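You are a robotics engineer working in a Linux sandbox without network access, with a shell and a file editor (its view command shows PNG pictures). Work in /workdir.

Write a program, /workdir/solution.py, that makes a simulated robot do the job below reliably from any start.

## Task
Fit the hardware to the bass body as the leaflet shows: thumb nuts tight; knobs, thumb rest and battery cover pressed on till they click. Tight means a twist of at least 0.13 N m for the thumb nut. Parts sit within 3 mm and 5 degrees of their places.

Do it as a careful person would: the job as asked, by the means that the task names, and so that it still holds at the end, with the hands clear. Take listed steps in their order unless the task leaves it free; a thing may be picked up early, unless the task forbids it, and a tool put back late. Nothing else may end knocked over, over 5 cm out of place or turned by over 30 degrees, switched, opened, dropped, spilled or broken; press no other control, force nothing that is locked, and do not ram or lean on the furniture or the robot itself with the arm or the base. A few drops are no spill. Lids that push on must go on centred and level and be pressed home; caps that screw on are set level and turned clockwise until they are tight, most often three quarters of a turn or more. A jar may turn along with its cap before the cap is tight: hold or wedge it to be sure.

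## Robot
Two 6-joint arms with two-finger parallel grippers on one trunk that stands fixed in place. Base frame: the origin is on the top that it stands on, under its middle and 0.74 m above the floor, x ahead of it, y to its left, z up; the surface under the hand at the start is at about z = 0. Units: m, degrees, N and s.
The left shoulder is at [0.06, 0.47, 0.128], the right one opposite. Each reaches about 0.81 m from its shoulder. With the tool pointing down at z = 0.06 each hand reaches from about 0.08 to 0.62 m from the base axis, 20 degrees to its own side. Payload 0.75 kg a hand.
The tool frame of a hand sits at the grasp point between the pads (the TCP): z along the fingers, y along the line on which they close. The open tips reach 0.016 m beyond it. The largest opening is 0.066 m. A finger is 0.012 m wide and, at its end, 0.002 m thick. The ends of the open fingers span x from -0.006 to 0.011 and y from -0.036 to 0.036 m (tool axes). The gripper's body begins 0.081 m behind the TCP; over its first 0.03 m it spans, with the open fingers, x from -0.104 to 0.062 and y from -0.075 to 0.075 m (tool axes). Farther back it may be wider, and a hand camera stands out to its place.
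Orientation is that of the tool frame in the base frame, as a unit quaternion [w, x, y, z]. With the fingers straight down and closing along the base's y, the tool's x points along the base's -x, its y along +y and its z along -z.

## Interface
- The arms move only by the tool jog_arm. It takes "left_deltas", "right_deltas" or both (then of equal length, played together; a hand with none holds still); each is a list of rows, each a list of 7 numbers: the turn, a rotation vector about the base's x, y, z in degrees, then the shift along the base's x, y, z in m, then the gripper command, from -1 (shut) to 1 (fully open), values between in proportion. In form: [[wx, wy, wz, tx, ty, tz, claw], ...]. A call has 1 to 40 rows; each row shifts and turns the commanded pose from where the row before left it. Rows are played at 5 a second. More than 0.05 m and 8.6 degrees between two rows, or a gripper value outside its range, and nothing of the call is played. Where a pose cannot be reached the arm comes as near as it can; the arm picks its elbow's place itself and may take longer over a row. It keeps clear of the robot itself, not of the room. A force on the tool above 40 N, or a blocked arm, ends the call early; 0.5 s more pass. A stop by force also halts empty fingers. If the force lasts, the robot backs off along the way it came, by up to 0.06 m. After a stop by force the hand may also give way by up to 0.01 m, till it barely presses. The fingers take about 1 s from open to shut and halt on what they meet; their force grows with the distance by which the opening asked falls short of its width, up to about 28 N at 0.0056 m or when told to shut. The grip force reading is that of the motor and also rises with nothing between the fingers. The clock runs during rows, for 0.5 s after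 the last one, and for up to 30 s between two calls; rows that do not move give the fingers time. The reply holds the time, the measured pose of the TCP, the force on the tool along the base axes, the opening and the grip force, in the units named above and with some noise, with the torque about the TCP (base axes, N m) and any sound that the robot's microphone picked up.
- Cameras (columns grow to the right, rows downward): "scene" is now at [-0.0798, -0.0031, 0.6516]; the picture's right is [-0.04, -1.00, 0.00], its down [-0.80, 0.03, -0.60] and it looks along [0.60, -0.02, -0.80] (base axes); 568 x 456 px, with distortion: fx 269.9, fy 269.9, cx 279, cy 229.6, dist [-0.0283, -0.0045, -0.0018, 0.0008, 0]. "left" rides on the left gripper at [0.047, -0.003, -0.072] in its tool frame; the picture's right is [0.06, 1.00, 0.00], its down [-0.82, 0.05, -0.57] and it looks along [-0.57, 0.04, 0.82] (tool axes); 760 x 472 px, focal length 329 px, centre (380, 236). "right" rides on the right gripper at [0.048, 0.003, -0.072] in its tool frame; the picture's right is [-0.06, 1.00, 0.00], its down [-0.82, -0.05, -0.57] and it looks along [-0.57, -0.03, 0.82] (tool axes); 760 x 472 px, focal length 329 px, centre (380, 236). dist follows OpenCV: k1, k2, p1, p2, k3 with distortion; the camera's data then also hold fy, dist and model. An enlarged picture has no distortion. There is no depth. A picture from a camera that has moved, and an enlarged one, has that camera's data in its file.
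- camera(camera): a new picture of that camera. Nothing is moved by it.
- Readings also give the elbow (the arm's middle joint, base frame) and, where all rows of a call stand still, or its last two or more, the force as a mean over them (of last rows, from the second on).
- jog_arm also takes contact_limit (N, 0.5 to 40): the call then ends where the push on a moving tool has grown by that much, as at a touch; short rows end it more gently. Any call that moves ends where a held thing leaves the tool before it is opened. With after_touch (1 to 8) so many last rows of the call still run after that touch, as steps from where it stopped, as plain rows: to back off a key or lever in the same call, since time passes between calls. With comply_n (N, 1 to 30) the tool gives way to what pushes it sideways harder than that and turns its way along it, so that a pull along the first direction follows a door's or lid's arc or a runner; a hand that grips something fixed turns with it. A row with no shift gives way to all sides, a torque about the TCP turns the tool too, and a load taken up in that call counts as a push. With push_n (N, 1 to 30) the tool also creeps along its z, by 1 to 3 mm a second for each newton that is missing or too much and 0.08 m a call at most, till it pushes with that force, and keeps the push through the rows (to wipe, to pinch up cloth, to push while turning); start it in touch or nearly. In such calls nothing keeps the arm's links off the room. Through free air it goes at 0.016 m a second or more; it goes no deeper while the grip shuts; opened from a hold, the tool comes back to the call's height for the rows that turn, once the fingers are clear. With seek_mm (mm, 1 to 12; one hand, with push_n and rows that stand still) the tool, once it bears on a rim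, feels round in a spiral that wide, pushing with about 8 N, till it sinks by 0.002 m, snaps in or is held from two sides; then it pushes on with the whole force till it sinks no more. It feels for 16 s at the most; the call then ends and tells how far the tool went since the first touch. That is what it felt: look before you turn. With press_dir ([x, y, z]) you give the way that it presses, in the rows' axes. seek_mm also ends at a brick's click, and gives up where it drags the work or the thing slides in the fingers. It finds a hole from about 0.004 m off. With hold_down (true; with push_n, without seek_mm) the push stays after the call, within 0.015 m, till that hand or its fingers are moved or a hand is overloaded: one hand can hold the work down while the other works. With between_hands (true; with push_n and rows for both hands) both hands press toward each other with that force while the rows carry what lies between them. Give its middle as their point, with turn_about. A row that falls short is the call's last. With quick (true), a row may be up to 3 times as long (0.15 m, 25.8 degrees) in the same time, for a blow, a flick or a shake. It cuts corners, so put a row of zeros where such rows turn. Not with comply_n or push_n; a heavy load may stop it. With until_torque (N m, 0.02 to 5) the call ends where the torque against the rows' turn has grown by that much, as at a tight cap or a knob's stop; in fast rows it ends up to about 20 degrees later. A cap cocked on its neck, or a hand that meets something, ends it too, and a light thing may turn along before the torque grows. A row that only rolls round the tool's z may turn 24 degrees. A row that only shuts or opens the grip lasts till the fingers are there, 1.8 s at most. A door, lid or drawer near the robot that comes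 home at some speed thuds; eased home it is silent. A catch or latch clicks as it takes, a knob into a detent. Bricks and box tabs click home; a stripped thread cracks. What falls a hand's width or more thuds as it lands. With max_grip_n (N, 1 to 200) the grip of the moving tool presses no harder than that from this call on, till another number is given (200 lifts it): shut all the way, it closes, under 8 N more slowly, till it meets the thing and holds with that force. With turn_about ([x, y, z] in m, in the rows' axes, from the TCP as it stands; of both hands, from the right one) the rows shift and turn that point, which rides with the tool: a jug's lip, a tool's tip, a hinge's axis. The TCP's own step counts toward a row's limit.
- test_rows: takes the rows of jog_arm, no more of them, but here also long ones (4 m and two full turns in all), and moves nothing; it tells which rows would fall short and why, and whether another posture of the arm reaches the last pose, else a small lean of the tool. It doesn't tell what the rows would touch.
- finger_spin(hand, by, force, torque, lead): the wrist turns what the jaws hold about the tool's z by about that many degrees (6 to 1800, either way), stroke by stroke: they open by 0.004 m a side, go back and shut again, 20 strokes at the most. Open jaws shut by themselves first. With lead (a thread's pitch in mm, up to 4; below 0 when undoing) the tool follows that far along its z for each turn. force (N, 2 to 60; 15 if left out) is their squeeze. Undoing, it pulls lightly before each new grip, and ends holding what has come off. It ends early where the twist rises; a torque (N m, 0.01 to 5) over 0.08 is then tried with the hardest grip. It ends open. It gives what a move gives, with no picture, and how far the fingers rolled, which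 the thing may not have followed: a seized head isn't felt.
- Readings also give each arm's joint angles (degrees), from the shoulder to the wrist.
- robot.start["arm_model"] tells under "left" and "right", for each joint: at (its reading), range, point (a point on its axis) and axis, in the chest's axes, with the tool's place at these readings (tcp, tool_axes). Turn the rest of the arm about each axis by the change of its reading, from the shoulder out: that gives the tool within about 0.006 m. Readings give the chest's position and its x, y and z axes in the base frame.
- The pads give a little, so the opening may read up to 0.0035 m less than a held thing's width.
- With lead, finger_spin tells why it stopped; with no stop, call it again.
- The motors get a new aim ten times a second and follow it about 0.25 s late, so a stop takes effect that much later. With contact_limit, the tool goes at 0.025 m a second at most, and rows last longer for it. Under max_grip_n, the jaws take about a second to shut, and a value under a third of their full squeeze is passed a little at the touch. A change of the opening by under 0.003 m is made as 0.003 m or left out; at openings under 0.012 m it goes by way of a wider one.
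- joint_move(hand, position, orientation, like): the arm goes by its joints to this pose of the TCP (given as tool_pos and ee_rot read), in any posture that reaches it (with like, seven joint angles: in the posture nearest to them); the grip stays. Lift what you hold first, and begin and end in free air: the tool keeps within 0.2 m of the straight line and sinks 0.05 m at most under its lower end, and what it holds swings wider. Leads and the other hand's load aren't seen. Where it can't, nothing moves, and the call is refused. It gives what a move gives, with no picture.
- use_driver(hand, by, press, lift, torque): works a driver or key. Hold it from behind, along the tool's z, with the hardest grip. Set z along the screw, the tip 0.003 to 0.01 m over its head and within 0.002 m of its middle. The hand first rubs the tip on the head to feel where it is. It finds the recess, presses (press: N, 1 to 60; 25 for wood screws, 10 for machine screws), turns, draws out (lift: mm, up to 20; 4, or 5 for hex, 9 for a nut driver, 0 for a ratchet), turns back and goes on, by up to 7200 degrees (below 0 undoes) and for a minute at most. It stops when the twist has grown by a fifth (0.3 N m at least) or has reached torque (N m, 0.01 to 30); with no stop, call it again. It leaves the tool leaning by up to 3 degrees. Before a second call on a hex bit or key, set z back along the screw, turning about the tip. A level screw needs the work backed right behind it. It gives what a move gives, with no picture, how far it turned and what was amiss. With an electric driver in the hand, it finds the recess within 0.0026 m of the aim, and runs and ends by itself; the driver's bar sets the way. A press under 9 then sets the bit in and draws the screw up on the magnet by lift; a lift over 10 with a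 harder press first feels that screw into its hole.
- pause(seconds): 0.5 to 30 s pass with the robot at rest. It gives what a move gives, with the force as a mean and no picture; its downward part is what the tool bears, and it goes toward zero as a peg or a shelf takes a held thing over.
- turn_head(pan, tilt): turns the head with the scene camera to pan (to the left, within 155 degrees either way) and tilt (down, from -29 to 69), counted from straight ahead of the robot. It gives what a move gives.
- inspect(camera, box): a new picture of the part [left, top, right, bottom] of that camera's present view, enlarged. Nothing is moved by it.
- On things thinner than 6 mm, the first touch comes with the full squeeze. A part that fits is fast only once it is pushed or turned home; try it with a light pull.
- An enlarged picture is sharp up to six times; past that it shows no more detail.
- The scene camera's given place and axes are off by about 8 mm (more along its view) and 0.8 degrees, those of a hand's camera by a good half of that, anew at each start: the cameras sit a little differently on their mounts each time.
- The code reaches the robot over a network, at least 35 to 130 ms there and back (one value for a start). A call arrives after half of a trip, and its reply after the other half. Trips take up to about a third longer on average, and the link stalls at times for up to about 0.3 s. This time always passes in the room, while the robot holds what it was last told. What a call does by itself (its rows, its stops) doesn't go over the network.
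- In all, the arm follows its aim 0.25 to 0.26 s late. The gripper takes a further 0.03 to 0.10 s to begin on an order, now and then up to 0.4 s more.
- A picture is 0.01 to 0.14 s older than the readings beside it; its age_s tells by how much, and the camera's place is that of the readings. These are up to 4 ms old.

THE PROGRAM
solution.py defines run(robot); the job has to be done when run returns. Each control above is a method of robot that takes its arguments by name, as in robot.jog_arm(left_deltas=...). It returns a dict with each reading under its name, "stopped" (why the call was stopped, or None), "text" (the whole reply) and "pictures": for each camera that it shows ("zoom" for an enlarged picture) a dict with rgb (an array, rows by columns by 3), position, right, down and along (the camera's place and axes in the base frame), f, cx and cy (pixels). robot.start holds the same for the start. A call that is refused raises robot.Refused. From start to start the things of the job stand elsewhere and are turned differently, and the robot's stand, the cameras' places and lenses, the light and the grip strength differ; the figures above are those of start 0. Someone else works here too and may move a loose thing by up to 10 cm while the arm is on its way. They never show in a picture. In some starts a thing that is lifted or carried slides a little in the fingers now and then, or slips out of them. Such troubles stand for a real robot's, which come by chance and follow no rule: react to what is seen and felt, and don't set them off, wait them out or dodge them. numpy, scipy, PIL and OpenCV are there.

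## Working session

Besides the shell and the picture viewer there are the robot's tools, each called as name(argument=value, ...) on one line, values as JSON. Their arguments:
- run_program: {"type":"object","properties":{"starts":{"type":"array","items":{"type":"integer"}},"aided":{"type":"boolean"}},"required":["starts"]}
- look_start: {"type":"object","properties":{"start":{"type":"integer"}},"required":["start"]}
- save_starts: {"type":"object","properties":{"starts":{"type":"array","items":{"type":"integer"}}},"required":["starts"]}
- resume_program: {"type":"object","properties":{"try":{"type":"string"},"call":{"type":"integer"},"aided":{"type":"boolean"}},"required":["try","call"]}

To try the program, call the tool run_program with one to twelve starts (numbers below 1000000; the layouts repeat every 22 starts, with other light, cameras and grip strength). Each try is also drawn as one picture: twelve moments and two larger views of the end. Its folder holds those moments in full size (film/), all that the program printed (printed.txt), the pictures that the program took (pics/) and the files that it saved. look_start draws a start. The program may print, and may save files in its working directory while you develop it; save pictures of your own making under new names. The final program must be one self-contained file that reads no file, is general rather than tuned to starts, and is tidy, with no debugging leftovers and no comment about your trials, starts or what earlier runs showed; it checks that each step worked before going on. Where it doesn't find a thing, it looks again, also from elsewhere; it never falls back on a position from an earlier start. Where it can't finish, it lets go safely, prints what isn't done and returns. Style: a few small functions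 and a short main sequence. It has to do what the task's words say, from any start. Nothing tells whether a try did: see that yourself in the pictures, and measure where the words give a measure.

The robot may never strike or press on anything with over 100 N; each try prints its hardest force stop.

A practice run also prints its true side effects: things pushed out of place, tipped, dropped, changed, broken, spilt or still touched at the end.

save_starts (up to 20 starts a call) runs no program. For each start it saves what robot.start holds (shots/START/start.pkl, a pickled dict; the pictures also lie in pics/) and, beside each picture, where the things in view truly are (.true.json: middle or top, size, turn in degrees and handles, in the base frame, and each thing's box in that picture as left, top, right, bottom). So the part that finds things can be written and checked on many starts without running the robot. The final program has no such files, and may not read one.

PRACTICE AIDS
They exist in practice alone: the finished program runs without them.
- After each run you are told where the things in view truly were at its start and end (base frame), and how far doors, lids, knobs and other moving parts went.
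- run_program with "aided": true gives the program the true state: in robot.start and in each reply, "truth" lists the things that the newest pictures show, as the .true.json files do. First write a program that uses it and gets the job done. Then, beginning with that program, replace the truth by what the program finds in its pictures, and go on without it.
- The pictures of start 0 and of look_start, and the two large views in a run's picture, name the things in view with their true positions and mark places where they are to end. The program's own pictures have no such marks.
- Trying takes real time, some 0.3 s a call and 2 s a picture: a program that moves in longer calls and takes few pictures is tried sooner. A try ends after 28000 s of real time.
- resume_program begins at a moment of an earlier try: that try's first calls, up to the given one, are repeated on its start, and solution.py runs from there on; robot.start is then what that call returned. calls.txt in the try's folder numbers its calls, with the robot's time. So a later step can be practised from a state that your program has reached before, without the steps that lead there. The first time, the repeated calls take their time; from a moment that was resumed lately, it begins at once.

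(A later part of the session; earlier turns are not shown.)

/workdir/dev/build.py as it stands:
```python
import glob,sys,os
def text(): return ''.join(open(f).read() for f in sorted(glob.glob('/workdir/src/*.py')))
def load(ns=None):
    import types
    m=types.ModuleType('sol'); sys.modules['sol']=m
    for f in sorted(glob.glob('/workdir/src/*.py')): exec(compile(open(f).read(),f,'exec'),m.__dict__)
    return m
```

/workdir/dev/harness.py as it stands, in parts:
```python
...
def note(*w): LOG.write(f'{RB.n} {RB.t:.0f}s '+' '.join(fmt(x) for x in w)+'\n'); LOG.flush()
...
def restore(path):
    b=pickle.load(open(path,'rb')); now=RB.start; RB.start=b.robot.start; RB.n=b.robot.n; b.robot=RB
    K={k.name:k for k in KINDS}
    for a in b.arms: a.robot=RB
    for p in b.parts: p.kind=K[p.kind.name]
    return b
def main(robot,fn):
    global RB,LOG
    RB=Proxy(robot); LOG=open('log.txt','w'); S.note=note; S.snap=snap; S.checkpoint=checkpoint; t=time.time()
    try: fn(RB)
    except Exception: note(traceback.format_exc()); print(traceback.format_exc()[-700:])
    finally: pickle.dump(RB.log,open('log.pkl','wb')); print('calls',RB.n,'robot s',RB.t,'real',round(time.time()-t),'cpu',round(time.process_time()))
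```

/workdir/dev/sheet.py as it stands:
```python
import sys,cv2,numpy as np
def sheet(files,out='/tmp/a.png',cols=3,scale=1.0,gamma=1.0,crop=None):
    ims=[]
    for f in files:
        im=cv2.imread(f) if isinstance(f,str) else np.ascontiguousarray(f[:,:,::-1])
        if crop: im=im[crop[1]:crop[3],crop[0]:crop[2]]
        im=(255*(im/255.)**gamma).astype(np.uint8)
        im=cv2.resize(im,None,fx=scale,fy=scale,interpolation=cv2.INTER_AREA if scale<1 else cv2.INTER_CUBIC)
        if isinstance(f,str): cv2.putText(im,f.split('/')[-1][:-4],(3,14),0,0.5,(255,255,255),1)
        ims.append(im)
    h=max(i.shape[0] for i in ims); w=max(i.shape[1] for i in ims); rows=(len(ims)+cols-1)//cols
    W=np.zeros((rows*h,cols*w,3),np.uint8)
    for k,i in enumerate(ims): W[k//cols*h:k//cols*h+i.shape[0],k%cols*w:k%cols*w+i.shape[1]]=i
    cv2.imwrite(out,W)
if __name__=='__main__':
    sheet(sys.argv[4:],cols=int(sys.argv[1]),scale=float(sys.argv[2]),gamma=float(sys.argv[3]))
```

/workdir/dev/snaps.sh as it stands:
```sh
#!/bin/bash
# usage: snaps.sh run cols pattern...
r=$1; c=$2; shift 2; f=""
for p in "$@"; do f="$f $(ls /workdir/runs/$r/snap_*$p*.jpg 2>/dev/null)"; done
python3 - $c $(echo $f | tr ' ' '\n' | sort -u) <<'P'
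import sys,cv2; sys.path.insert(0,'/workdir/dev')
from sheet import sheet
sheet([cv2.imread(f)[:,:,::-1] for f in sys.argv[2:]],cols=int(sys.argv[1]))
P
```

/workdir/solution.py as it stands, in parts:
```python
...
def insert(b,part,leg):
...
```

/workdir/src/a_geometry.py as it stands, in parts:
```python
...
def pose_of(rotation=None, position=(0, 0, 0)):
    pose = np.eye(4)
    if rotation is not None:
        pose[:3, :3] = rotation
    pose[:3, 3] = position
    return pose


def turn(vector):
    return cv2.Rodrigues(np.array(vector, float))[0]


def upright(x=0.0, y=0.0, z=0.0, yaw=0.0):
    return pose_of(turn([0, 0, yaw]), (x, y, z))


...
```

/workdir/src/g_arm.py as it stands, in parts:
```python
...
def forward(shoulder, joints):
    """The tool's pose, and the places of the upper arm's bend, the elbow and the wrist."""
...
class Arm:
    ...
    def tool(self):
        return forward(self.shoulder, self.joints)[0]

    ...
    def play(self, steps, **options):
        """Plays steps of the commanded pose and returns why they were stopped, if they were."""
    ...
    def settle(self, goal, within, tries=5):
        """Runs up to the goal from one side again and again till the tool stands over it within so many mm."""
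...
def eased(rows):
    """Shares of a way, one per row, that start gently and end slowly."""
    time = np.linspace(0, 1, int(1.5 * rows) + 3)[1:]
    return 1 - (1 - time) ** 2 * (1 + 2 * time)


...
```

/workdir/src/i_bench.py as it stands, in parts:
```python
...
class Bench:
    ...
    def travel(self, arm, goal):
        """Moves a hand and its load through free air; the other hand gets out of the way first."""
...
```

resume_program(try="014_start26", call=172, aided=true)

```text
start 26: the program ran to its end; ended at 701 s after 126 calls; force stops 0; side effects: none; picture: runs/015_start26/film.png
truly, at the start (base frame, m): bass body middle [0.298, -0.005, 0.028], turned -3.0 degrees; pickup middle [0.541, 0.418, 0.014], turned 111.0 degrees; pickup middle [0.308, 0.289, 0.014], turned -135.0 degrees; preamp module middle [0.349, 0.202, 0.009], turned -163.0 degrees; block battery middle [0.282, 0.438, 0.009], turned -114.0 degrees; bridge plate middle [0.457, -0.282, 0.006], turned 92.0 degrees; saddle middle [0.353, -0.48, 0.009], turned 75.0 degrees; saddle middle [0.151, -0.222, 0.009], turned -117.0 degrees; saddle middle [0.206, -0.242, 0.009], turned -85.0 degrees; saddle middle [0.535, -0.353, 0.009], turned 13.0 degrees; control plate middle [0.227, -0.413, 0.016], turned -109.0 degrees; battery cover middle [0.607, 0.256, 0.006], turned -82.0 degrees; thumb rest middle [0.151, 0.249, 0.008], turned -159.0 degrees; dome knob middle [0.414, 0.358, 0.009], turned -59.0 degrees; dome knob middle [0.552, 0.321, 0.009], turned -28.0 degrees; dome knob middle [0.4, 0.45, 0.009], turned -120.0 degrees
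truly, at the end (base frame, m): bass body middle [0.299, -0.003, 0.028], turned -3.0 degrees; pickup middle [0.35, -0.002, 0.04], turned -3.0 degrees; pickup middle [0.266, 0.002, 0.04], turned 177.0 degrees; bridge plate middle [0.443, -0.006, 0.046], turned -3.0 degrees; saddle middle [0.353, -0.48, 0.009], turned 75.0 degrees; saddle middle [0.151, -0.222, 0.009], turned -117.0 degrees; saddle middle [0.206, -0.242, 0.009], turned -85.0 degrees; saddle middle [0.535, -0.353, 0.009], turned 13.0 degrees; control plate middle [0.382, -0.105, 0.044], turned 177.0 degrees; battery cover middle [0.37, 0.095, 0.043], turned 177.0 degrees; thumb rest middle [0.284, 0.072, 0.049], turned 175.0 degrees; dome knob middle [0.414, 0.358, 0.009], turned -59.0 degrees; dome knob middle [0.552, 0.321, 0.009], turned -28.0 degrees; dome knob middle [0.36, -0.101, 0.058], turned -90.0 degrees; thumb nut middle [0.311, -0.101, 0.06], turned -61.0 degrees; thumb nut middle [0.338, -0.372, 0.008], turned 85.0 degrees
calls 298 robot s 700.9 real 347 cpu 12
```

```bash
cd /workdir && cat runs/015_start26/log.txt | grep -v "  body\| settle\| down" | cut -c1-220 | head -100; dev/snaps.sh 015_start26 6 held spun end part
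```

```text
172 0s thumb nut right 20.20 0.00 True (311.5 -99.5 43.5 -3.0°)
174 365s   sight thumb nut 0.81 0.34 1.00 [-0.03  0.01 -0.02] [ 0.64 -2.24  6.88]
178 373s   grip 19.80 20.20 32.60 [-0.04 -0.19  0.09] [-0.47 -1.36 -0.4 ]
182 381s   held 0.94 0.94 0.79 [0.31 0.6  0.09] [-0.23  0.5   2.34] [0.36 0.52 0.08] [-0.3   0.48  2.43]
182 381s    hover [-1.94  0.94  0.24] [-1.1  -0.02 30.76] open 18.90 F [-1.3, -4.0, -0.2]
182 381s   TRUTH [0.31, -0.101, 0.082] -111.00 2 [0.074, 0.09]
190 398s   held 0.95 0.95 0.79 [-0.1   0.08  0.02] [-0.4  -0.    0.54] [-0.03  0.11 -0.08] [-0.39 -0.02  0.54]
190 398s    in [-0.11  0.18 -0.04] [-0.02  0.1  10.76] open 18.90 F [-1.7, -4.1, 15.0]
190 398s   TRUTH [0.311, -0.101, 0.062] -111.00 0 [0.054, 0.07]
191 459s    > finger_spin None {'fingers rolled': 451.0, 'strokes': 8}
191 459s   spun [  0.7    0.31 -87.05] [ 0.85  0.59 10.28] 50.90 72.06 [57.7, 21.7, 0.0, 89.0, -5.0, 68.5, 147.6]
191 459s   TRUTH [0.311, -0.101, 0.061] 170.00 0 [0.053, 0.069]
193 503s    > finger_spin the grip shut on nothing {'fingers rolled': 241.0, 'strokes': 4}
193 503s   spun [ -0.16   0.34 -26.29] [ 0.14  0.85 12.43] 0.00 43.05 [57.6, 21.7, 0.0, 88.5, -4.8, 69.0, 86.6]
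193 503s   TRUTH [0.311, -0.101, 0.06] -69.00 0 [0.052, 0.068]
197 506s   Bk (310.6 -98.4 44.0 -3.1°)
197 506s   TRUTH [0.311, -0.101, 0.06] -61.00 0 [0.052, 0.068]
197 506s CK thumb_nut
197 506s knob left 19.40 0.00 False (307.7 -27.7 40.0 0.0°)
200 514s   sight knob 0.79 0.28 1.00 [-0.01  0.   -0.11] [-1.37 -0.15 -0.22]
204 522s   grip 18.90 19.40 33.10 [ 0.31 -0.04 -0.43] [0.32 0.31 0.79]
207 530s   held 0.34 0.88 0.62 [-0.06  0.2   0.03] [ 0.47 -0.3  -0.78] [ 0.21 -7.29 -0.07] [ 1.27 -0.29  3.23]
211 540s   laid [-0.03  0.15  0.12] [-1.1  -0.14  4.05]
213 543s knob right 19.40 0.00 True (346.5 -100.4 47.0 -3.1°)
216 552s   sight knob 0.79 0.26 1.00 [ 0.05 -0.04  0.33] [ 2.46 -0.    1.39]
222 566s   grip 18.20 19.40 33.00 [ 0.26  0.06 -0.17] [1.23 0.17 3.42]
226 571s   held 0.85 0.85 0.63 [ 0.18 -0.08 -0.02] [-0.23  0.64  0.28] [ 0.27 -0.35 -0.07] [-0.24  0.61  0.25]
226 571s    hover [0.08 0.41 0.65] [ 3.48  0.65 36.91] open 18.20 F [4.1, 7.7, 0.3]
226 571s   TRUTH [0.35, -0.102, 0.091] -112.00 0 [0.082, 0.101]
234 587s   held 0.85 0.86 0.61 [-0.03  0.44 -0.04] [ 0.93 -0.03 -1.81] [-0.09  0.57 -0.11] [ 0.99 -0.01 -1.91]
234 587s    in [ 0.13  0.08 -0.07] [ 0.24  0.34 16.13] open 18.20 F [1.0, 1.2, 10.4]
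234 587s   TRUTH [0.348, -0.102, 0.07] -112.00 4 [0.06, 0.079]
237 591s   held 0.81 0.86 0.59 [0.17 0.48 0.03] [ 0.88  0.26 -1.97] [-0.17  7.35 -0.02] [ 1.25  0.08 -1.5 ]
237 591s    click [1.21 6.64 0.03] [ 1.44  0.54 14.98] open 18.20 F [2.5, -0.4, 16.7]
237 591s   TRUTH [0.35, -0.102, 0.068] -111.00 18 [0.056, 0.081]
240 594s   held 0.30 0.57 0.57 [0.02 0.08 0.01] [ 1.07  0.32 -1.23] [-0.22  6.93  0.02] [-4.77 -0.19 -1.  ]
240 594s    click [ 2.43 12.7  -0.41] [9.33 0.2  2.66] open 17.90 F [0.1, -3.7, 25.4]
240 594s   TRUTH [0.354, -0.103, 0.063] -103.00 60 [0.048, 0.078]
243 598s   Bk (346.4 -100.2 47.4 -3.5°)
243 598s CK knob
243 598s thumb rest left 14.00 0.00 True (285.0 74.9 40.0 -3.5°)
246 606s   sight thumb rest 0.85 0.39 1.00 [ 0.15 -0.21 -0.56] [-0.48 -0.87 -0.22]
249 612s   grip 12.80 14.00 33.00 [ 0.19 -0.2  -0.24] [0.44 0.44 0.62]
253 618s   held 0.85 0.87 0.78 [ 0.07 -0.7  -0.94] [-0.07 -0.24  0.19] [ 0.15 -1.08 -0.99] [-0.24 -0.27  0.41]
253 618s    hover [ 0.44 -0.55  0.3 ] [ 0.03  1.26 22.29] open 12.80 F [-4.0, 4.9, -0.4]
253 618s   TRUTH [0.284, 0.073, 0.07] 177.00 1 [0.062, 0.078]
261 634s   held 0.73 0.77 0.77 [ 0.06 -0.39 -0.1 ] [ 0.08  0.07 -0.27] [-0.29 -1.49  0.04] [-0.86  0.12  0.85]
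261 634s    in [ 0.02 -0.55  0.06] [-1.46 -0.55  7.97] open 12.80 F [1.6, -0.2, 12.9]
261 634s   TRUTH [0.282, 0.071, 0.056] 177.00 0 [0.048, 0.063]
264 638s   held 0.75 0.80 0.76 [-0.05 -0.12  0.1 ] [-0.08 -0.06  0.08] [-0.38 -1.18  0.26] [-0.97  0.05  1.17]
264 638s    click [ 0.01 -1.79 -0.2 ] [-0.31 -0.66  6.71] open 12.80 F [-1.6, 1.4, 18.3]
264 638s   TRUTH [0.282, 0.071, 0.056] 177.00 0 [0.048, 0.063]
267 642s   held 0.43 0.52 0.80 [ 0.4  -0.13 -0.37] [-0.17  0.38 -0.87] [-0.56 -3.39  0.56] [-2.24 -0.12 -6.59]
267 642s    click [-0.27 -5.74 -0.55] [ 4.82 -1.22  2.29] open 13.40 F [-0.8, 4.4, 18.7]
267 642s   TRUTH [0.283, 0.071, 0.054] 177.00 2 [0.047, 0.062]
270 645s   Bk (283.9 74.4 39.7 -3.1°)
270 645s   TRUTH [0.284, 0.072, 0.049] 175.00 0 [0.041, 0.056]
270 645s CK thumb_rest
270 645s battery cover left 36.00 8.00 True (369.2 97.8 35.5 -3.1°)
272 654s   sight battery cover 0.92 0.48 1.00 [ 0.15  0.06 -1.34] [ 0.02  0.75 -1.62]
275 660s    > jog_arm stopped in row 3 (left hand): the force on the tool changed by as much as was asked; the commanded pose now lies on the row's line, as far along as the tool got {'stopped in row 3 (left hand)': "the
276 662s    > jog_arm stopped in row 3 (left hand): the force on the tool changed by as much as was asked; the commanded pose now lies on the row's line, as far along as the tool got {'stopped in row 3 (left hand)': "the
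278 665s   grip 34.90 36.00 32.60 [0.1  0.17 0.03] [-1.42 -1.18 -4.52]
282 674s   held 0.87 0.88 0.85 [-0.17 -0.35 -0.3 ] [ 0.43 -0.24 -0.14] [-0.51  3.05 -0.71] [-0.87 -0.06  0.65]
282 674s    hover [0.36 1.2  0.63] [-0.29  0.93 31.52] open 34.90 F [-5.9, 7.9, -1.0]
282 674s   TRUTH [0.369, 0.096, 0.073] 178.00 2 [0.066, 0.081]
288 685s   held 0.87 0.89 0.84 [-0.01  0.03 -0.13] [-0.02  0.05 -0.02] [-0.15  3.6  -0.29] [-1.32  0.13  0.78]
288 685s    in [-0.53  0.25  0.13] [ 0.6  -0.11  1.75] open 34.90 F [1.1, -0.8, 7.9]
288 685s   TRUTH [0.37, 0.095, 0.044] 177.00 0 [0.038, 0.05]
289 689s    > jog_arm None {'heard': 'snap'}
291 689s   held 0.88 0.88 0.84 [-0.11 -0.06 -0.13] [-0.    0.08 -0.11] [-0.12 -0.08 -0.05] [ 0.01  0.05 -0.13]
291 689s    click [-0.34  0.03  0.37] [0.25 0.   0.55] open 34.90 F [-0.2, 0.7, 19.0]
291 689s   TRUTH [0.369, 0.095, 0.043] 177.00 0 [0.037, 0.049]
294 693s   held 0.68 0.88 0.82 [-0.46  0.16  0.16] [ 0.37 -0.02 -3.01] [-0.54  3.9   0.11] [ 1.24  0.07 -4.71]
294 693s    click [-0.19  3.39  0.26] [ 1.35  0.   -0.08] open 34.90 F [-3.4, 3.0, 27.8]
294 693s   TRUTH [0.37, 0.095, 0.043] 177.00 0 [0.037, 0.049]
297 696s   Bk (369.0 97.7 35.3 -3.1°)
297 696s   TRUTH [0.37, 0.095, 0.043] 177.00 0 [0.037, 0.049]
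297 696s CK battery_cover
```

View /tmp/a.png

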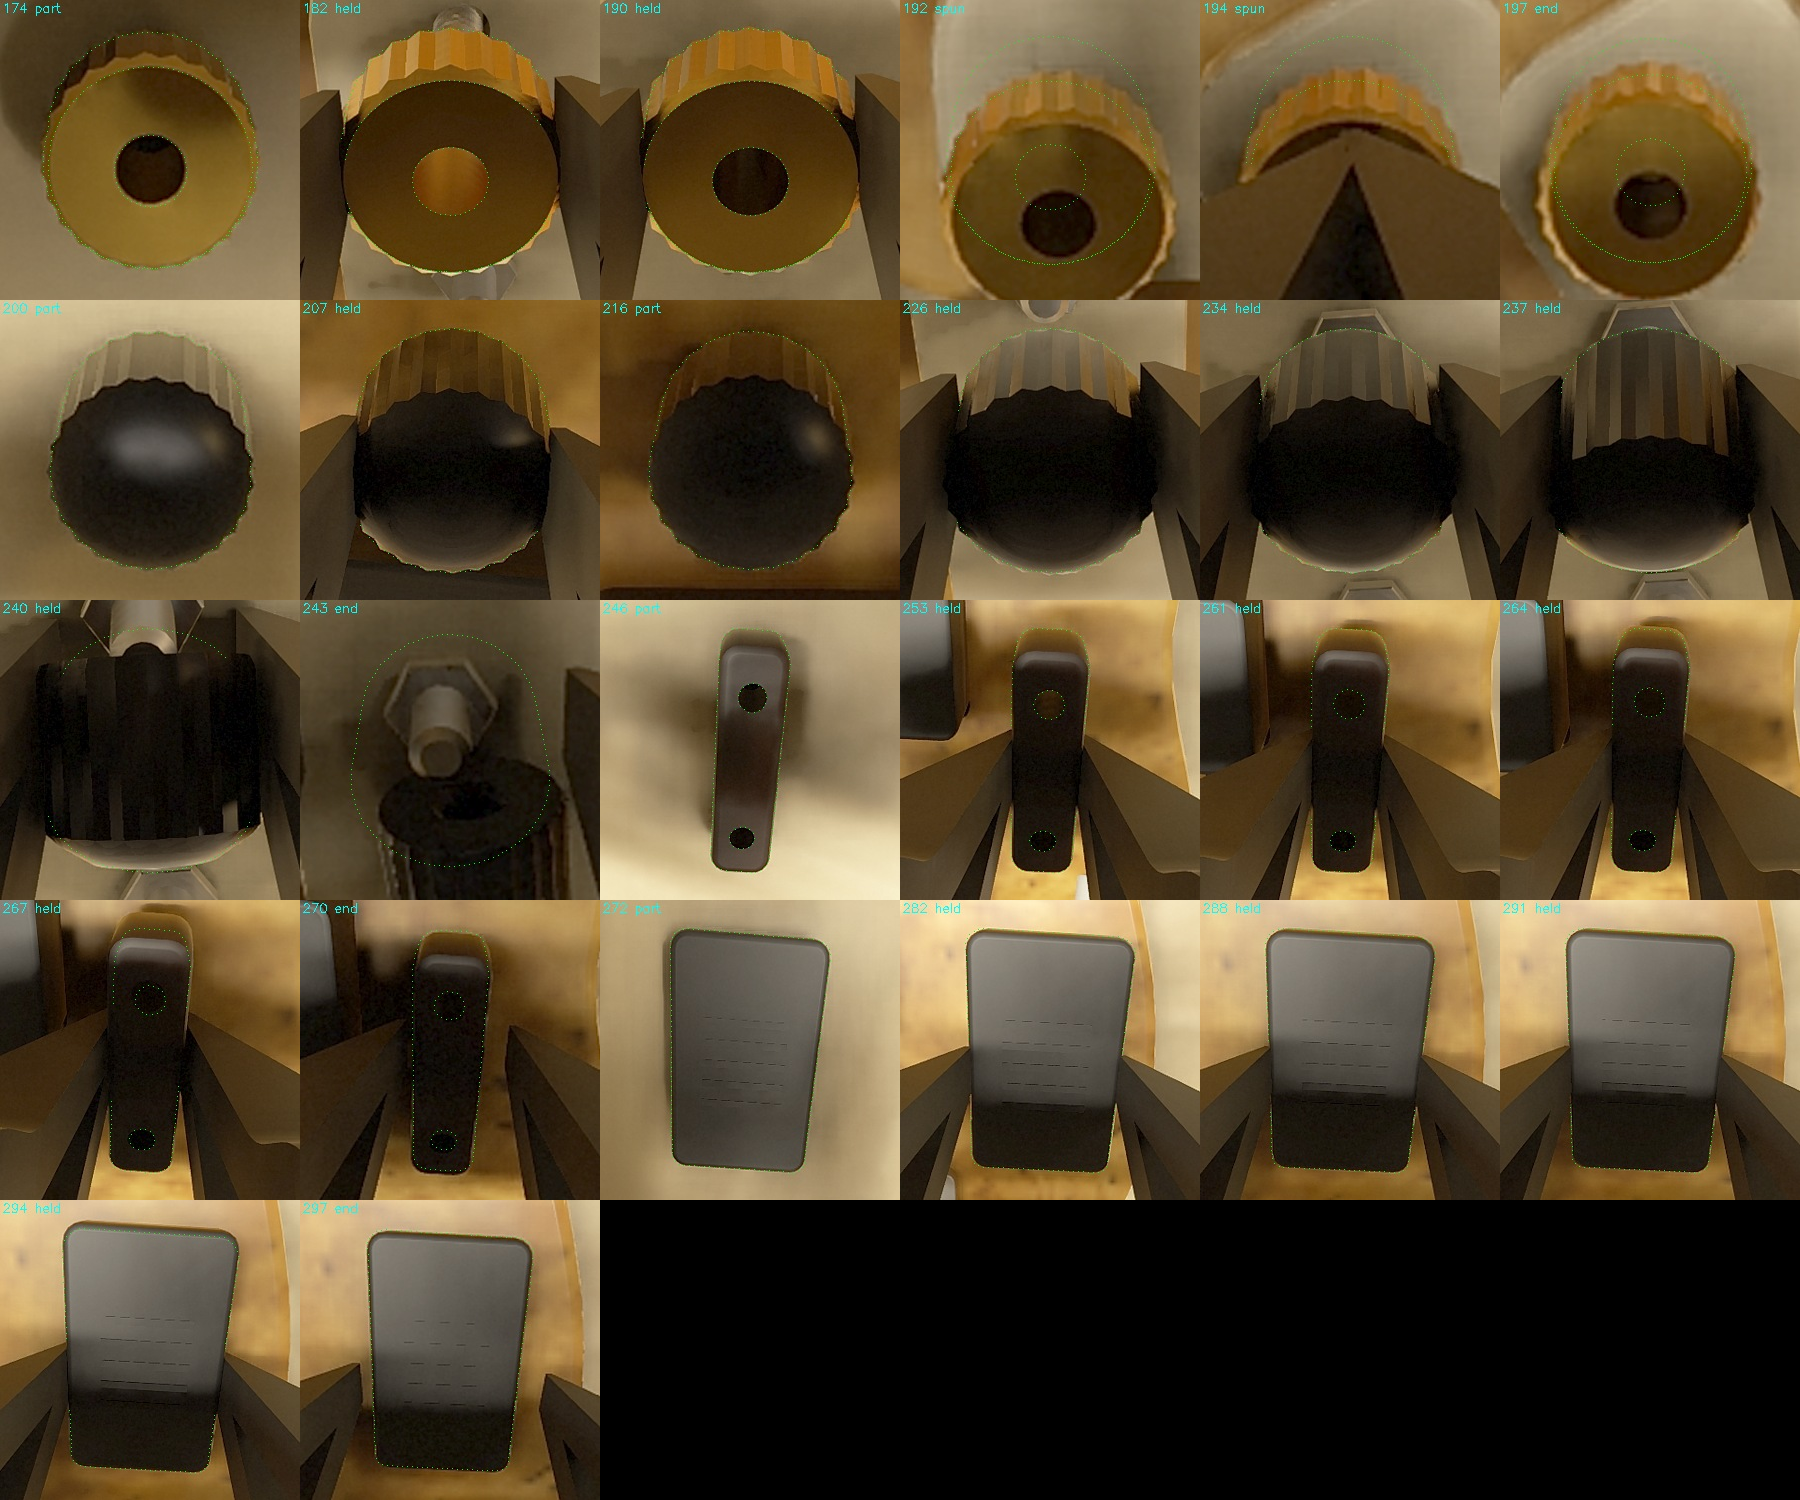

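```bash
cd /workdir && grep "settle\| in \| down" runs/015_start26/log.txt | cut -c1-120; python3 - <<'P'
import sys; sys.path.insert(0,'/workdir/dev')
from dv import *
log=pickle.load(open('runs/015_start26/log.pkl','rb'))
for lo,hi,h in ((183,191,'right'),(227,233,'right'),(254,260,'left'),(283,287,'left')):
  for i in range(lo-173,hi-173+1):
    n,k,r=log[i]
    if n=='jog_arm':
        D=np.sum(k[h+'_deltas'],0); print(i+173,'push' if 'push_n' in k else '    ','cmd',D[:3].round(2),(D[3:6]*1000).round(1),'pos',np.array(r[h+'_tool_pos'])*1000,r[h+'_joint angles'],r[h+'_contact_force'])
  print()
P
```

```text
176 370s   settle [-0.14 -0.2  -0.12] [-0.34  0.83 -0.4 ]
177 372s   down [-0.05 -0.26  0.09] [-0.48 -1.29 -0.83]
187 395s   settle [-0.04  0.03 -0.02] [-0.31 -1.58  0.05]
190 398s    in [-0.11  0.18 -0.04] [-0.02  0.1  10.76] open 18.90 F [-1.7, -4.1, 15.0]
202 519s   settle [-0.07  0.    0.37] [-0.02  0.05 -0.24]
203 521s   down [ 0.33  0.05 -0.42] [-0.02  0.49  0.17]
220 563s   settle [-0.09  0.08  0.41] [-0.17  0.77 -1.09]
221 565s   down [ 0.42 -0.03  0.03] [1.31 0.21 1.42]
231 584s   settle [-0.09 -0.19  0.19] [-0.63  0.1   0.18]
234 587s    in [ 0.13  0.08 -0.07] [ 0.24  0.34 16.13] open 18.20 F [1.0, 1.2, 10.4]
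247 609s   settle [ 0.09  0.2  -0.26] [ 0.75 -0.2   0.03]
248 611s   down [ 0.19 -0.18 -0.22] [0.41 0.63 0.32]
258 632s   settle [-0.14  0.11  0.12] [1.26 0.52 0.08]
261 634s    in [ 0.02 -0.55  0.06] [-1.46 -0.55  7.97] open 12.80 F [1.6, -0.2, 12.9]
274 659s   settle [ 0.3   0.44 -0.19] [ 0.19 -0.09 -1.2 ]
275 660s    > jog_arm stopped in row 3 (left hand): the force on the tool changed by as much as was asked; the commanded
275 660s   down [ 0.03  0.15 -0.13] [-0.08 -1.71 -7.12]
276 662s    > jog_arm stopped in row 3 (left hand): the force on the tool changed by as much as was asked; the commanded
276 662s   down [-0.02 -0.31  0.26] [ 1.6  -1.88 -8.23]
277 664s   down [0.12 0.2  0.16] [-1.7  -0.89 -9.31]
285 682s   settle [-0.06  0.07 -0.19] [-0.32  0.23 -0.27]
288 685s    in [-0.53  0.25  0.13] [ 0.6  -0.11  1.75] open 34.90 F [1.1, -0.8, 7.9]
183      cmd [ 1.52 -0.81  0.25] [ -0.1  -3.2 -18.1] pos [316.5 -98.9  86.4] [57.2, 21.1, 0.0, 88.5, -4.6, 69.2, 60.0] [1.3, 1.7, 1.8]
184      cmd [-0.   -0.05  0.2 ] [-1.8  0.  -2.7] pos [314.6 -98.3  82.9] [57.5, 21.2, 0.0, 89.1, -4.7, 68.4, 60.3] [0.2, 0.4, 2.1]
185      cmd [-0.03  0.12  0.04] [ 0.1 -0.6  0.9] pos [ 316.5 -100.4   84. ] [57.2, 21.1, 0.0, 89.1, -4.6, 68.6, 59.8] [0.5, 0.4, 2.5]
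186      cmd [ 0.   -0.01  0.04] [-1.8  1.4 -0.2] pos [313.5 -99.1  84.3] [57.6, 20.9, 0.0, 89.3, -4.6, 68.6, 60.3] [-0.5, -0.6, 2.9]
187      cmd [-0.03  0.02  0.09] [ 1.2  0.2 -0.5] pos [315.  -97.3  83.7] [57.5, 21.3, 0.0, 88.7, -4.6, 68.7, 60.2] [0.9, 0.7, 1.9]
188 push cmd [0. 0. 0.] [0. 0. 0.] pos [314.4 -98.5  80. ] [57.5, 21.5, 0.0, 89.2, -4.7, 68.3, 60.2] [-1.7, -4.1, 15.0]

227      cmd [-1.08  0.49 -0.28] [ -6.1   0.4 -32.7] pos [350.3 -99.3  84.7] [53.9, 24.9, 0.0, 82.9, -4.8, 70.9, 57.0] [1.0, 1.2, 2.4]
228      cmd [-0.62  0.34 -0.14] [ 0.7 -0.9 -6.3] pos [ 350.3 -100.6   77.7] [53.8, 25.6, 0.0, 83.1, -4.9, 70.8, 57.1] [-0.5, -1.7, 0.7]
229      cmd [ 0.09 -0.06 -0.07] [0.8 0.5 0.7] pos [ 351.7 -100.2   79.7] [53.7, 25.6, 0.0, 82.7, -4.8, 71.0, 57.0] [0.0, 1.0, 2.4]
230      cmd [-0.12 -0.02  0.03] [-0.7  0.  -1.3] pos [350.3 -99.5  77. ] [54.0, 25.7, 0.0, 83.0, -5.2, 70.6, 57.6] [-1.4, -1.5, 1.5]
231      cmd [0.12 0.24 0.15] [ 0.8 -0.6  1.4] pos [ 351.7 -100.2   78.1] [53.6, 25.7, 0.0, 82.8, -4.7, 71.0, 57.1] [0.9, 1.6, 3.6]
232 push cmd [0. 0. 0.] [0. 0. 0.] pos [ 352.  -100.5   77. ] [53.6, 25.7, 0.0, 83.0, -4.8, 70.5, 57.2] [1.0, 1.2, 10.4]

254      cmd [-0.15  0.84 -0.25] [ -1.3   0.6 -14.3] pos [287.2  70.   74.7] [59.9, 24.4, 0.0, 85.6, 1.1, 70.1, 50.3] [1.8, -1.6, 3.0]
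255      cmd [ 0.31 -0.11 -0.22] [-1.   0.9 -3. ] pos [285.5  71.3  71.5] [60.1, 24.4, 0.0, 86.3, 0.9, 69.6, 50.3] [0.6, -2.2, 3.5]
256      cmd [ 0.04 -0.03  0.05] [ 0.7 -0.4  0.2] pos [285.7  72.2  71.5] [60.2, 24.3, 0.0, 86.4, 0.6, 69.7, 50.6] [0.8, -2.5, 2.3]
257      cmd [-0.22  0.19 -0.08] [ 0.5 -1.3  0.2] pos [287.8  70.2  72. ] [60.0, 24.7, 0.0, 85.6, 1.0, 69.9, 49.9] [0.9, -2.1, 3.8]
258      cmd [ 0.07 -0.05  0.27] [-1.6  0.7 -0.3] pos [284.9  70.4  71.6] [60.3, 24.5, 0.0, 86.0, 0.7, 69.8, 50.5] [1.2, -2.4, 2.8]
259 push cmd [0. 0. 0.] [0. 0. 0.] pos [285.   70.7  69.2] [60.3, 24.6, 0.0, 86.4, 0.8, 69.2, 50.4] [1.6, -0.2, 12.9]

283      cmd [-0.1  -0.77 -0.54] [ -0.2   1.9 -26.7] pos [378.2  91.8  70.4] [47.4, 34.7, 0.0, 69.2, 6.4, 81.1, 36.8] [0.9, -1.9, 2.3]
284      cmd [0.5  0.35 0.14] [-1.8  2.9 -1.7] pos [375.7  95.9  69. ] [47.3, 34.2, 0.0, 70.4, 6.4, 81.0, 36.6] [0.6, -2.5, 2.7]
285      cmd [ 0.11 -0.06  0.18] [ 0.7 -1.1 -0.3] pos [376.7  94.5  69. ] [47.4, 34.6, 0.0, 69.8, 6.2, 81.3, 37.1] [2.1, -1.9, 3.3]
286 push cmd [0. 0. 0.] [0. 0. 0.] pos [376.5  94.4  64. ] [47.3, 34.7, 0.0, 70.5, 6.5, 80.2, 36.8] [1.1, -0.8, 7.9]
```

```bash
cd /workdir && cat runs/006_start22/solution.py | head -50; cat runs/006_start22/printed.txt | head -20 | cut -c1-200
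cat > solution.py <<'P'
import sys; sys.path.insert(0,'/workdir/dev')
import harness as H
from harness import *
def exp(rb):
    b=restore('/workdir/runs/009_start26/ck_cal.pkl'); arm=b.arms[1]
    goal=upright(340,-60,130,0.2)@FINGERS_DOWN
    b.travel(arm,goal); arm.settle(goal,0.3,2)
    q=arm.joints-arm.offsets-arm.SAG
    prof={'eased7':list(eased(3)),'jump':[1,1],'two':[.5,1,1],'three':[.33,.66,1,1],'lin6':list(np.linspace(0,1,7)[1:])+[1],'tail':[.5,.8,.9,1,1]}
    for name,sh_ in prof.items():
      for scale in (1,2) if name in('jump','two') else (1,):
        out=[];J=[]
        ru=arm.RUN_UP*scale+arm.STICK*2*np.sign(arm.RUN_UP)
        P=forward(arm.nominal_shoulder,np.array([q,q-ru/2,q-ru,q-ru]+[q-ru*(1-s) for s in sh_]))[0]
        for i in range(9):
            steps=[]
            for x,y in zip(P,P[1:]): steps.append(gap(y,x))
            arm.play(steps,**({'quick':True} if scale>1 and name=='jump' else {})); out.append(gap(arm.tool@pose_of(None,(0,0,22)),goal@pose_of(None,(0,0,22)))[3:]); J.append(arm.read/DEG)
        note(name,scale,'mean',np.mean(out,0),'sd',np.std(out,0,ddof=1),'J sd',np.std(J,0).round(2)[:5])
    for sign in (1,-1):
      for err in (0,1):
        T=forward(arm.nominal_shoulder,arm.read-arm.SAG)[0]; ax=turn([err*DEG,0,0])@T[:3,2]
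        try:
            t=rb.t; arm.play([np.r_[ax*23.9*DEG*sign*(1-2*err),0,0,0]]*4); note('roll',err,rb.t-t,arm.reply['right_joint angles'],arm.reply['right_tool_pos'],arm.reply['right_ft_torque'])
        except Trouble as e: note(e)
def run(robot): H.main(robot,exp)
P
```

```text
import sys; sys.path.insert(0,'/workdir/dev')
from base import Log
from kin import *
def run(robot):
    rb=Log(robot); out=[]
    try: main(rb,out)
    finally: rb.save(); pickle.dump(out,open('out.pkl','wb'))
import pickle
def main(rb,out):
    a=Arm(rb,'left'); Arm(rb,'right').go(tool([0.3,-0.4,0.22],0)); k=a.k
    rng=np.random.default_rng(0)
    def path(qs,hold=1):
        rows=[]
        for q in qs:
            G=k.fk(q); rows+=a.rows(G); a.cmd=G
        r=rb.jog_arm(left_deltas=rows+[[0]*6+[1]]*hold)
        return k.ik(read_pose(r,'left'),read_q(r,'left')),r
    for rad in (0.53,):
        G=tool([0.06+rad*0.6,0.47-rad*0.8,0.1],-53+40); r=a.go(G); q0=k.ik(G,read_q(r,'left'))
        for name,back,fr in (('fast',1,[1,0]),('lin4',1,[1,.75,.5,.25,0]),('ease',1,[1,.6,.3,.12,.04,0]),('neg',-1,[1,.6,.3,.12,.04,0]),('dither',1,[1,-.8,.6,-.45,.3,-.2,.1,0])):
            D=np.radians([1.0,-1.5,-3.5,3,2,2])*back
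            for i in range(10):
                qc=q0+np.radians(rng.normal(0,0.15,6))
                path([qc+D],0); q,r=path([qc+D*f for f in fr[1:]])
                out.append((name,qc,q,r['left_contact_force']))
        q=q0.copy(); path([q0])
        for j,st in enumerate((0.04,0.08,0.15,0.2,0.1,0.1)):
            for sg,n in ((1,16),(-1,22),(1,6)):
                for i in range(n):
                    q[j]+=np.radians(st*sg); qm,r=path([q],0); out.append((f'j{j}',q.copy(),qm,r['left_contact_force']))
    out.append(k)
```

resume_program(try="009_start26", call=45)

```text
start 26: the program ran to its end; ended at 246 s after 79 calls; force stops 0; side effects: none; picture: runs/016_start26/film.png
truly, at the start (base frame, m): bass body middle [0.298, -0.005, 0.028], turned -3.0 degrees; pickup middle [0.541, 0.418, 0.014], turned 111.0 degrees; pickup middle [0.308, 0.289, 0.014], turned -135.0 degrees; preamp module middle [0.349, 0.202, 0.009], turned -163.0 degrees; block battery middle [0.282, 0.438, 0.009], turned -114.0 degrees; bridge plate middle [0.457, -0.282, 0.006], turned 92.0 degrees; saddle middle [0.353, -0.48, 0.009], turned 75.0 degrees; saddle middle [0.151, -0.222, 0.009], turned -117.0 degrees; saddle middle [0.206, -0.242, 0.009], turned -85.0 degrees; saddle middle [0.535, -0.353, 0.009], turned 13.0 degrees; control plate middle [0.227, -0.413, 0.016], turned -109.0 degrees; battery cover middle [0.607, 0.256, 0.006], turned -82.0 degrees; thumb rest middle [0.151, 0.249, 0.008], turned -159.0 degrees; dome knob middle [0.414, 0.358, 0.009], turned -59.0 degrees; dome knob middle [0.552, 0.321, 0.009], turned -28.0 degrees; dome knob middle [0.4, 0.45, 0.009], turned -120.0 degrees
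truly, at the end (base frame, m): bass body middle [0.298, -0.005, 0.028], turned -3.0 degrees; pickup middle [0.541, 0.418, 0.014], turned 111.0 degrees; pickup middle [0.308, 0.289, 0.014], turned -135.0 degrees; preamp module middle [0.349, 0.202, 0.009], turned -163.0 degrees; block battery middle [0.282, 0.438, 0.009], turned -114.0 degrees; bridge plate middle [0.457, -0.282, 0.006], turned 92.0 degrees; saddle middle [0.353, -0.48, 0.009], turned 75.0 degrees; saddle middle [0.151, -0.222, 0.009], turned -117.0 degrees; saddle middle [0.206, -0.242, 0.009], turned -85.0 degrees; saddle middle [0.535, -0.353, 0.009], turned 13.0 degrees; control plate middle [0.227, -0.413, 0.016], turned -109.0 degrees; battery cover middle [0.607, 0.256, 0.006], turned -82.0 degrees; thumb rest middle [0.151, 0.249, 0.008], turned -159.0 degrees; dome knob middle [0.414, 0.358, 0.009], turned -59.0 degrees; dome knob middle [0.552, 0.321, 0.009], turned -28.0 degrees; dome knob middle [0.4, 0.45, 0.009], turned -120.0 degrees
calls 124 robot s 246.1 real 78 cpu 1
```

```bash
cd /workdir && cat runs/016_start26/log.txt | cut -c1-300
```

```text
57 119s eased7 1 mean [ 0.75  0.13 -0.79] sd [0.47 0.52 0.76] J sd [0.04 0.17 0.22 0.06 0.16]
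66 133s jump 1 mean [ 1.03  0.03 -2.59] sd [0.44 0.84 1.7 ] J sd [0.09 0.16 0.42 0.11 0.33]
75 147s jump 2 mean [ 0.23  0.67 -2.21] sd [1.47 1.63 1.02] J sd [0.2  0.3  0.48 0.11 0.23]
84 163s two 1 mean [ 0.25  0.86 -2.44] sd [0.87 0.8  0.72] J sd [0.1  0.15 0.27 0.07 0.16]
93 180s two 2 mean [ 0.66  0.27 -2.38] sd [0.84 1.21 1.02] J sd [0.1  0.22 0.39 0.08 0.16]
102 197s three 1 mean [ 1.48  0.63 -2.76] sd [0.68 0.42 0.22] J sd [0.07 0.07 0.15 0.07 0.13]
111 221s lin6 1 mean [ 2.21  0.61 -3.11] sd [0.38 0.53 0.44] J sd [0.07 0.11 0.19 0.09 0.15]
120 240s tail 1 mean [ 2.65  0.57 -3.07] sd [0.55 0.42 0.59] J sd [0.07 0.06 0.13 0.06 0.17]
121 242s roll 0 1.40 [57.1, 30.1, 0.0, 67.0, -4.7, 82.6, 140.1] [0.3461, -0.0583, 0.1219] [-0.12, 0.03, 0.02]
122 243s roll 1 1.40 [57.3, 30.1, 0.0, 68.5, -5.0, 80.8, 46.0] [0.3457, -0.0577, 0.1143] [-0.14, 0.16, -0.02]
123 245s roll 0 1.40 [57.0, 30.1, 0.0, 67.4, -4.0, 82.2, -50.3] [0.3442, -0.0581, 0.119] [0.11, -0.01, 0.03]
124 246s roll 1 1.40 [56.6, 30.2, 0.0, 66.9, -3.0, 82.8, 43.1] [0.3443, -0.0577, 0.1203] [0.03, -0.09, -0.01]
```

```bash
cd /workdir; ls; ls src dev; wc -l src/*.py
```

```text
dev
pics
runs
shots
solution.py
src
start0
dev:
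__pycache__
ba.py
ba2.py
ba3.py
ba4.py
base.py
build.py
cal.py
col.py
comp.py
data.py
dims.py
dv.py
fing.py
harness.py
kin.py
leaf.py
meas.py
obs3.pkl
outl.py
sheet.py
snaps.sh
tbody.py
tfind.py
top.png
tplan.py

src:
a_geometry.py
b_shapes.py
c_edges.py
d_kit.py
e_body.py
f_parts.py
g_arm.py
h_plan.py
i_bench.py
j_handle.py
   76 src/a_geometry.py
   55 src/b_shapes.py
  198 src/c_edges.py
   87 src/d_kit.py
  155 src/e_body.py
   94 src/f_parts.py
  177 src/g_arm.py
  237 src/h_plan.py
  223 src/i_bench.py
   98 src/j_handle.py
 1400 total
```

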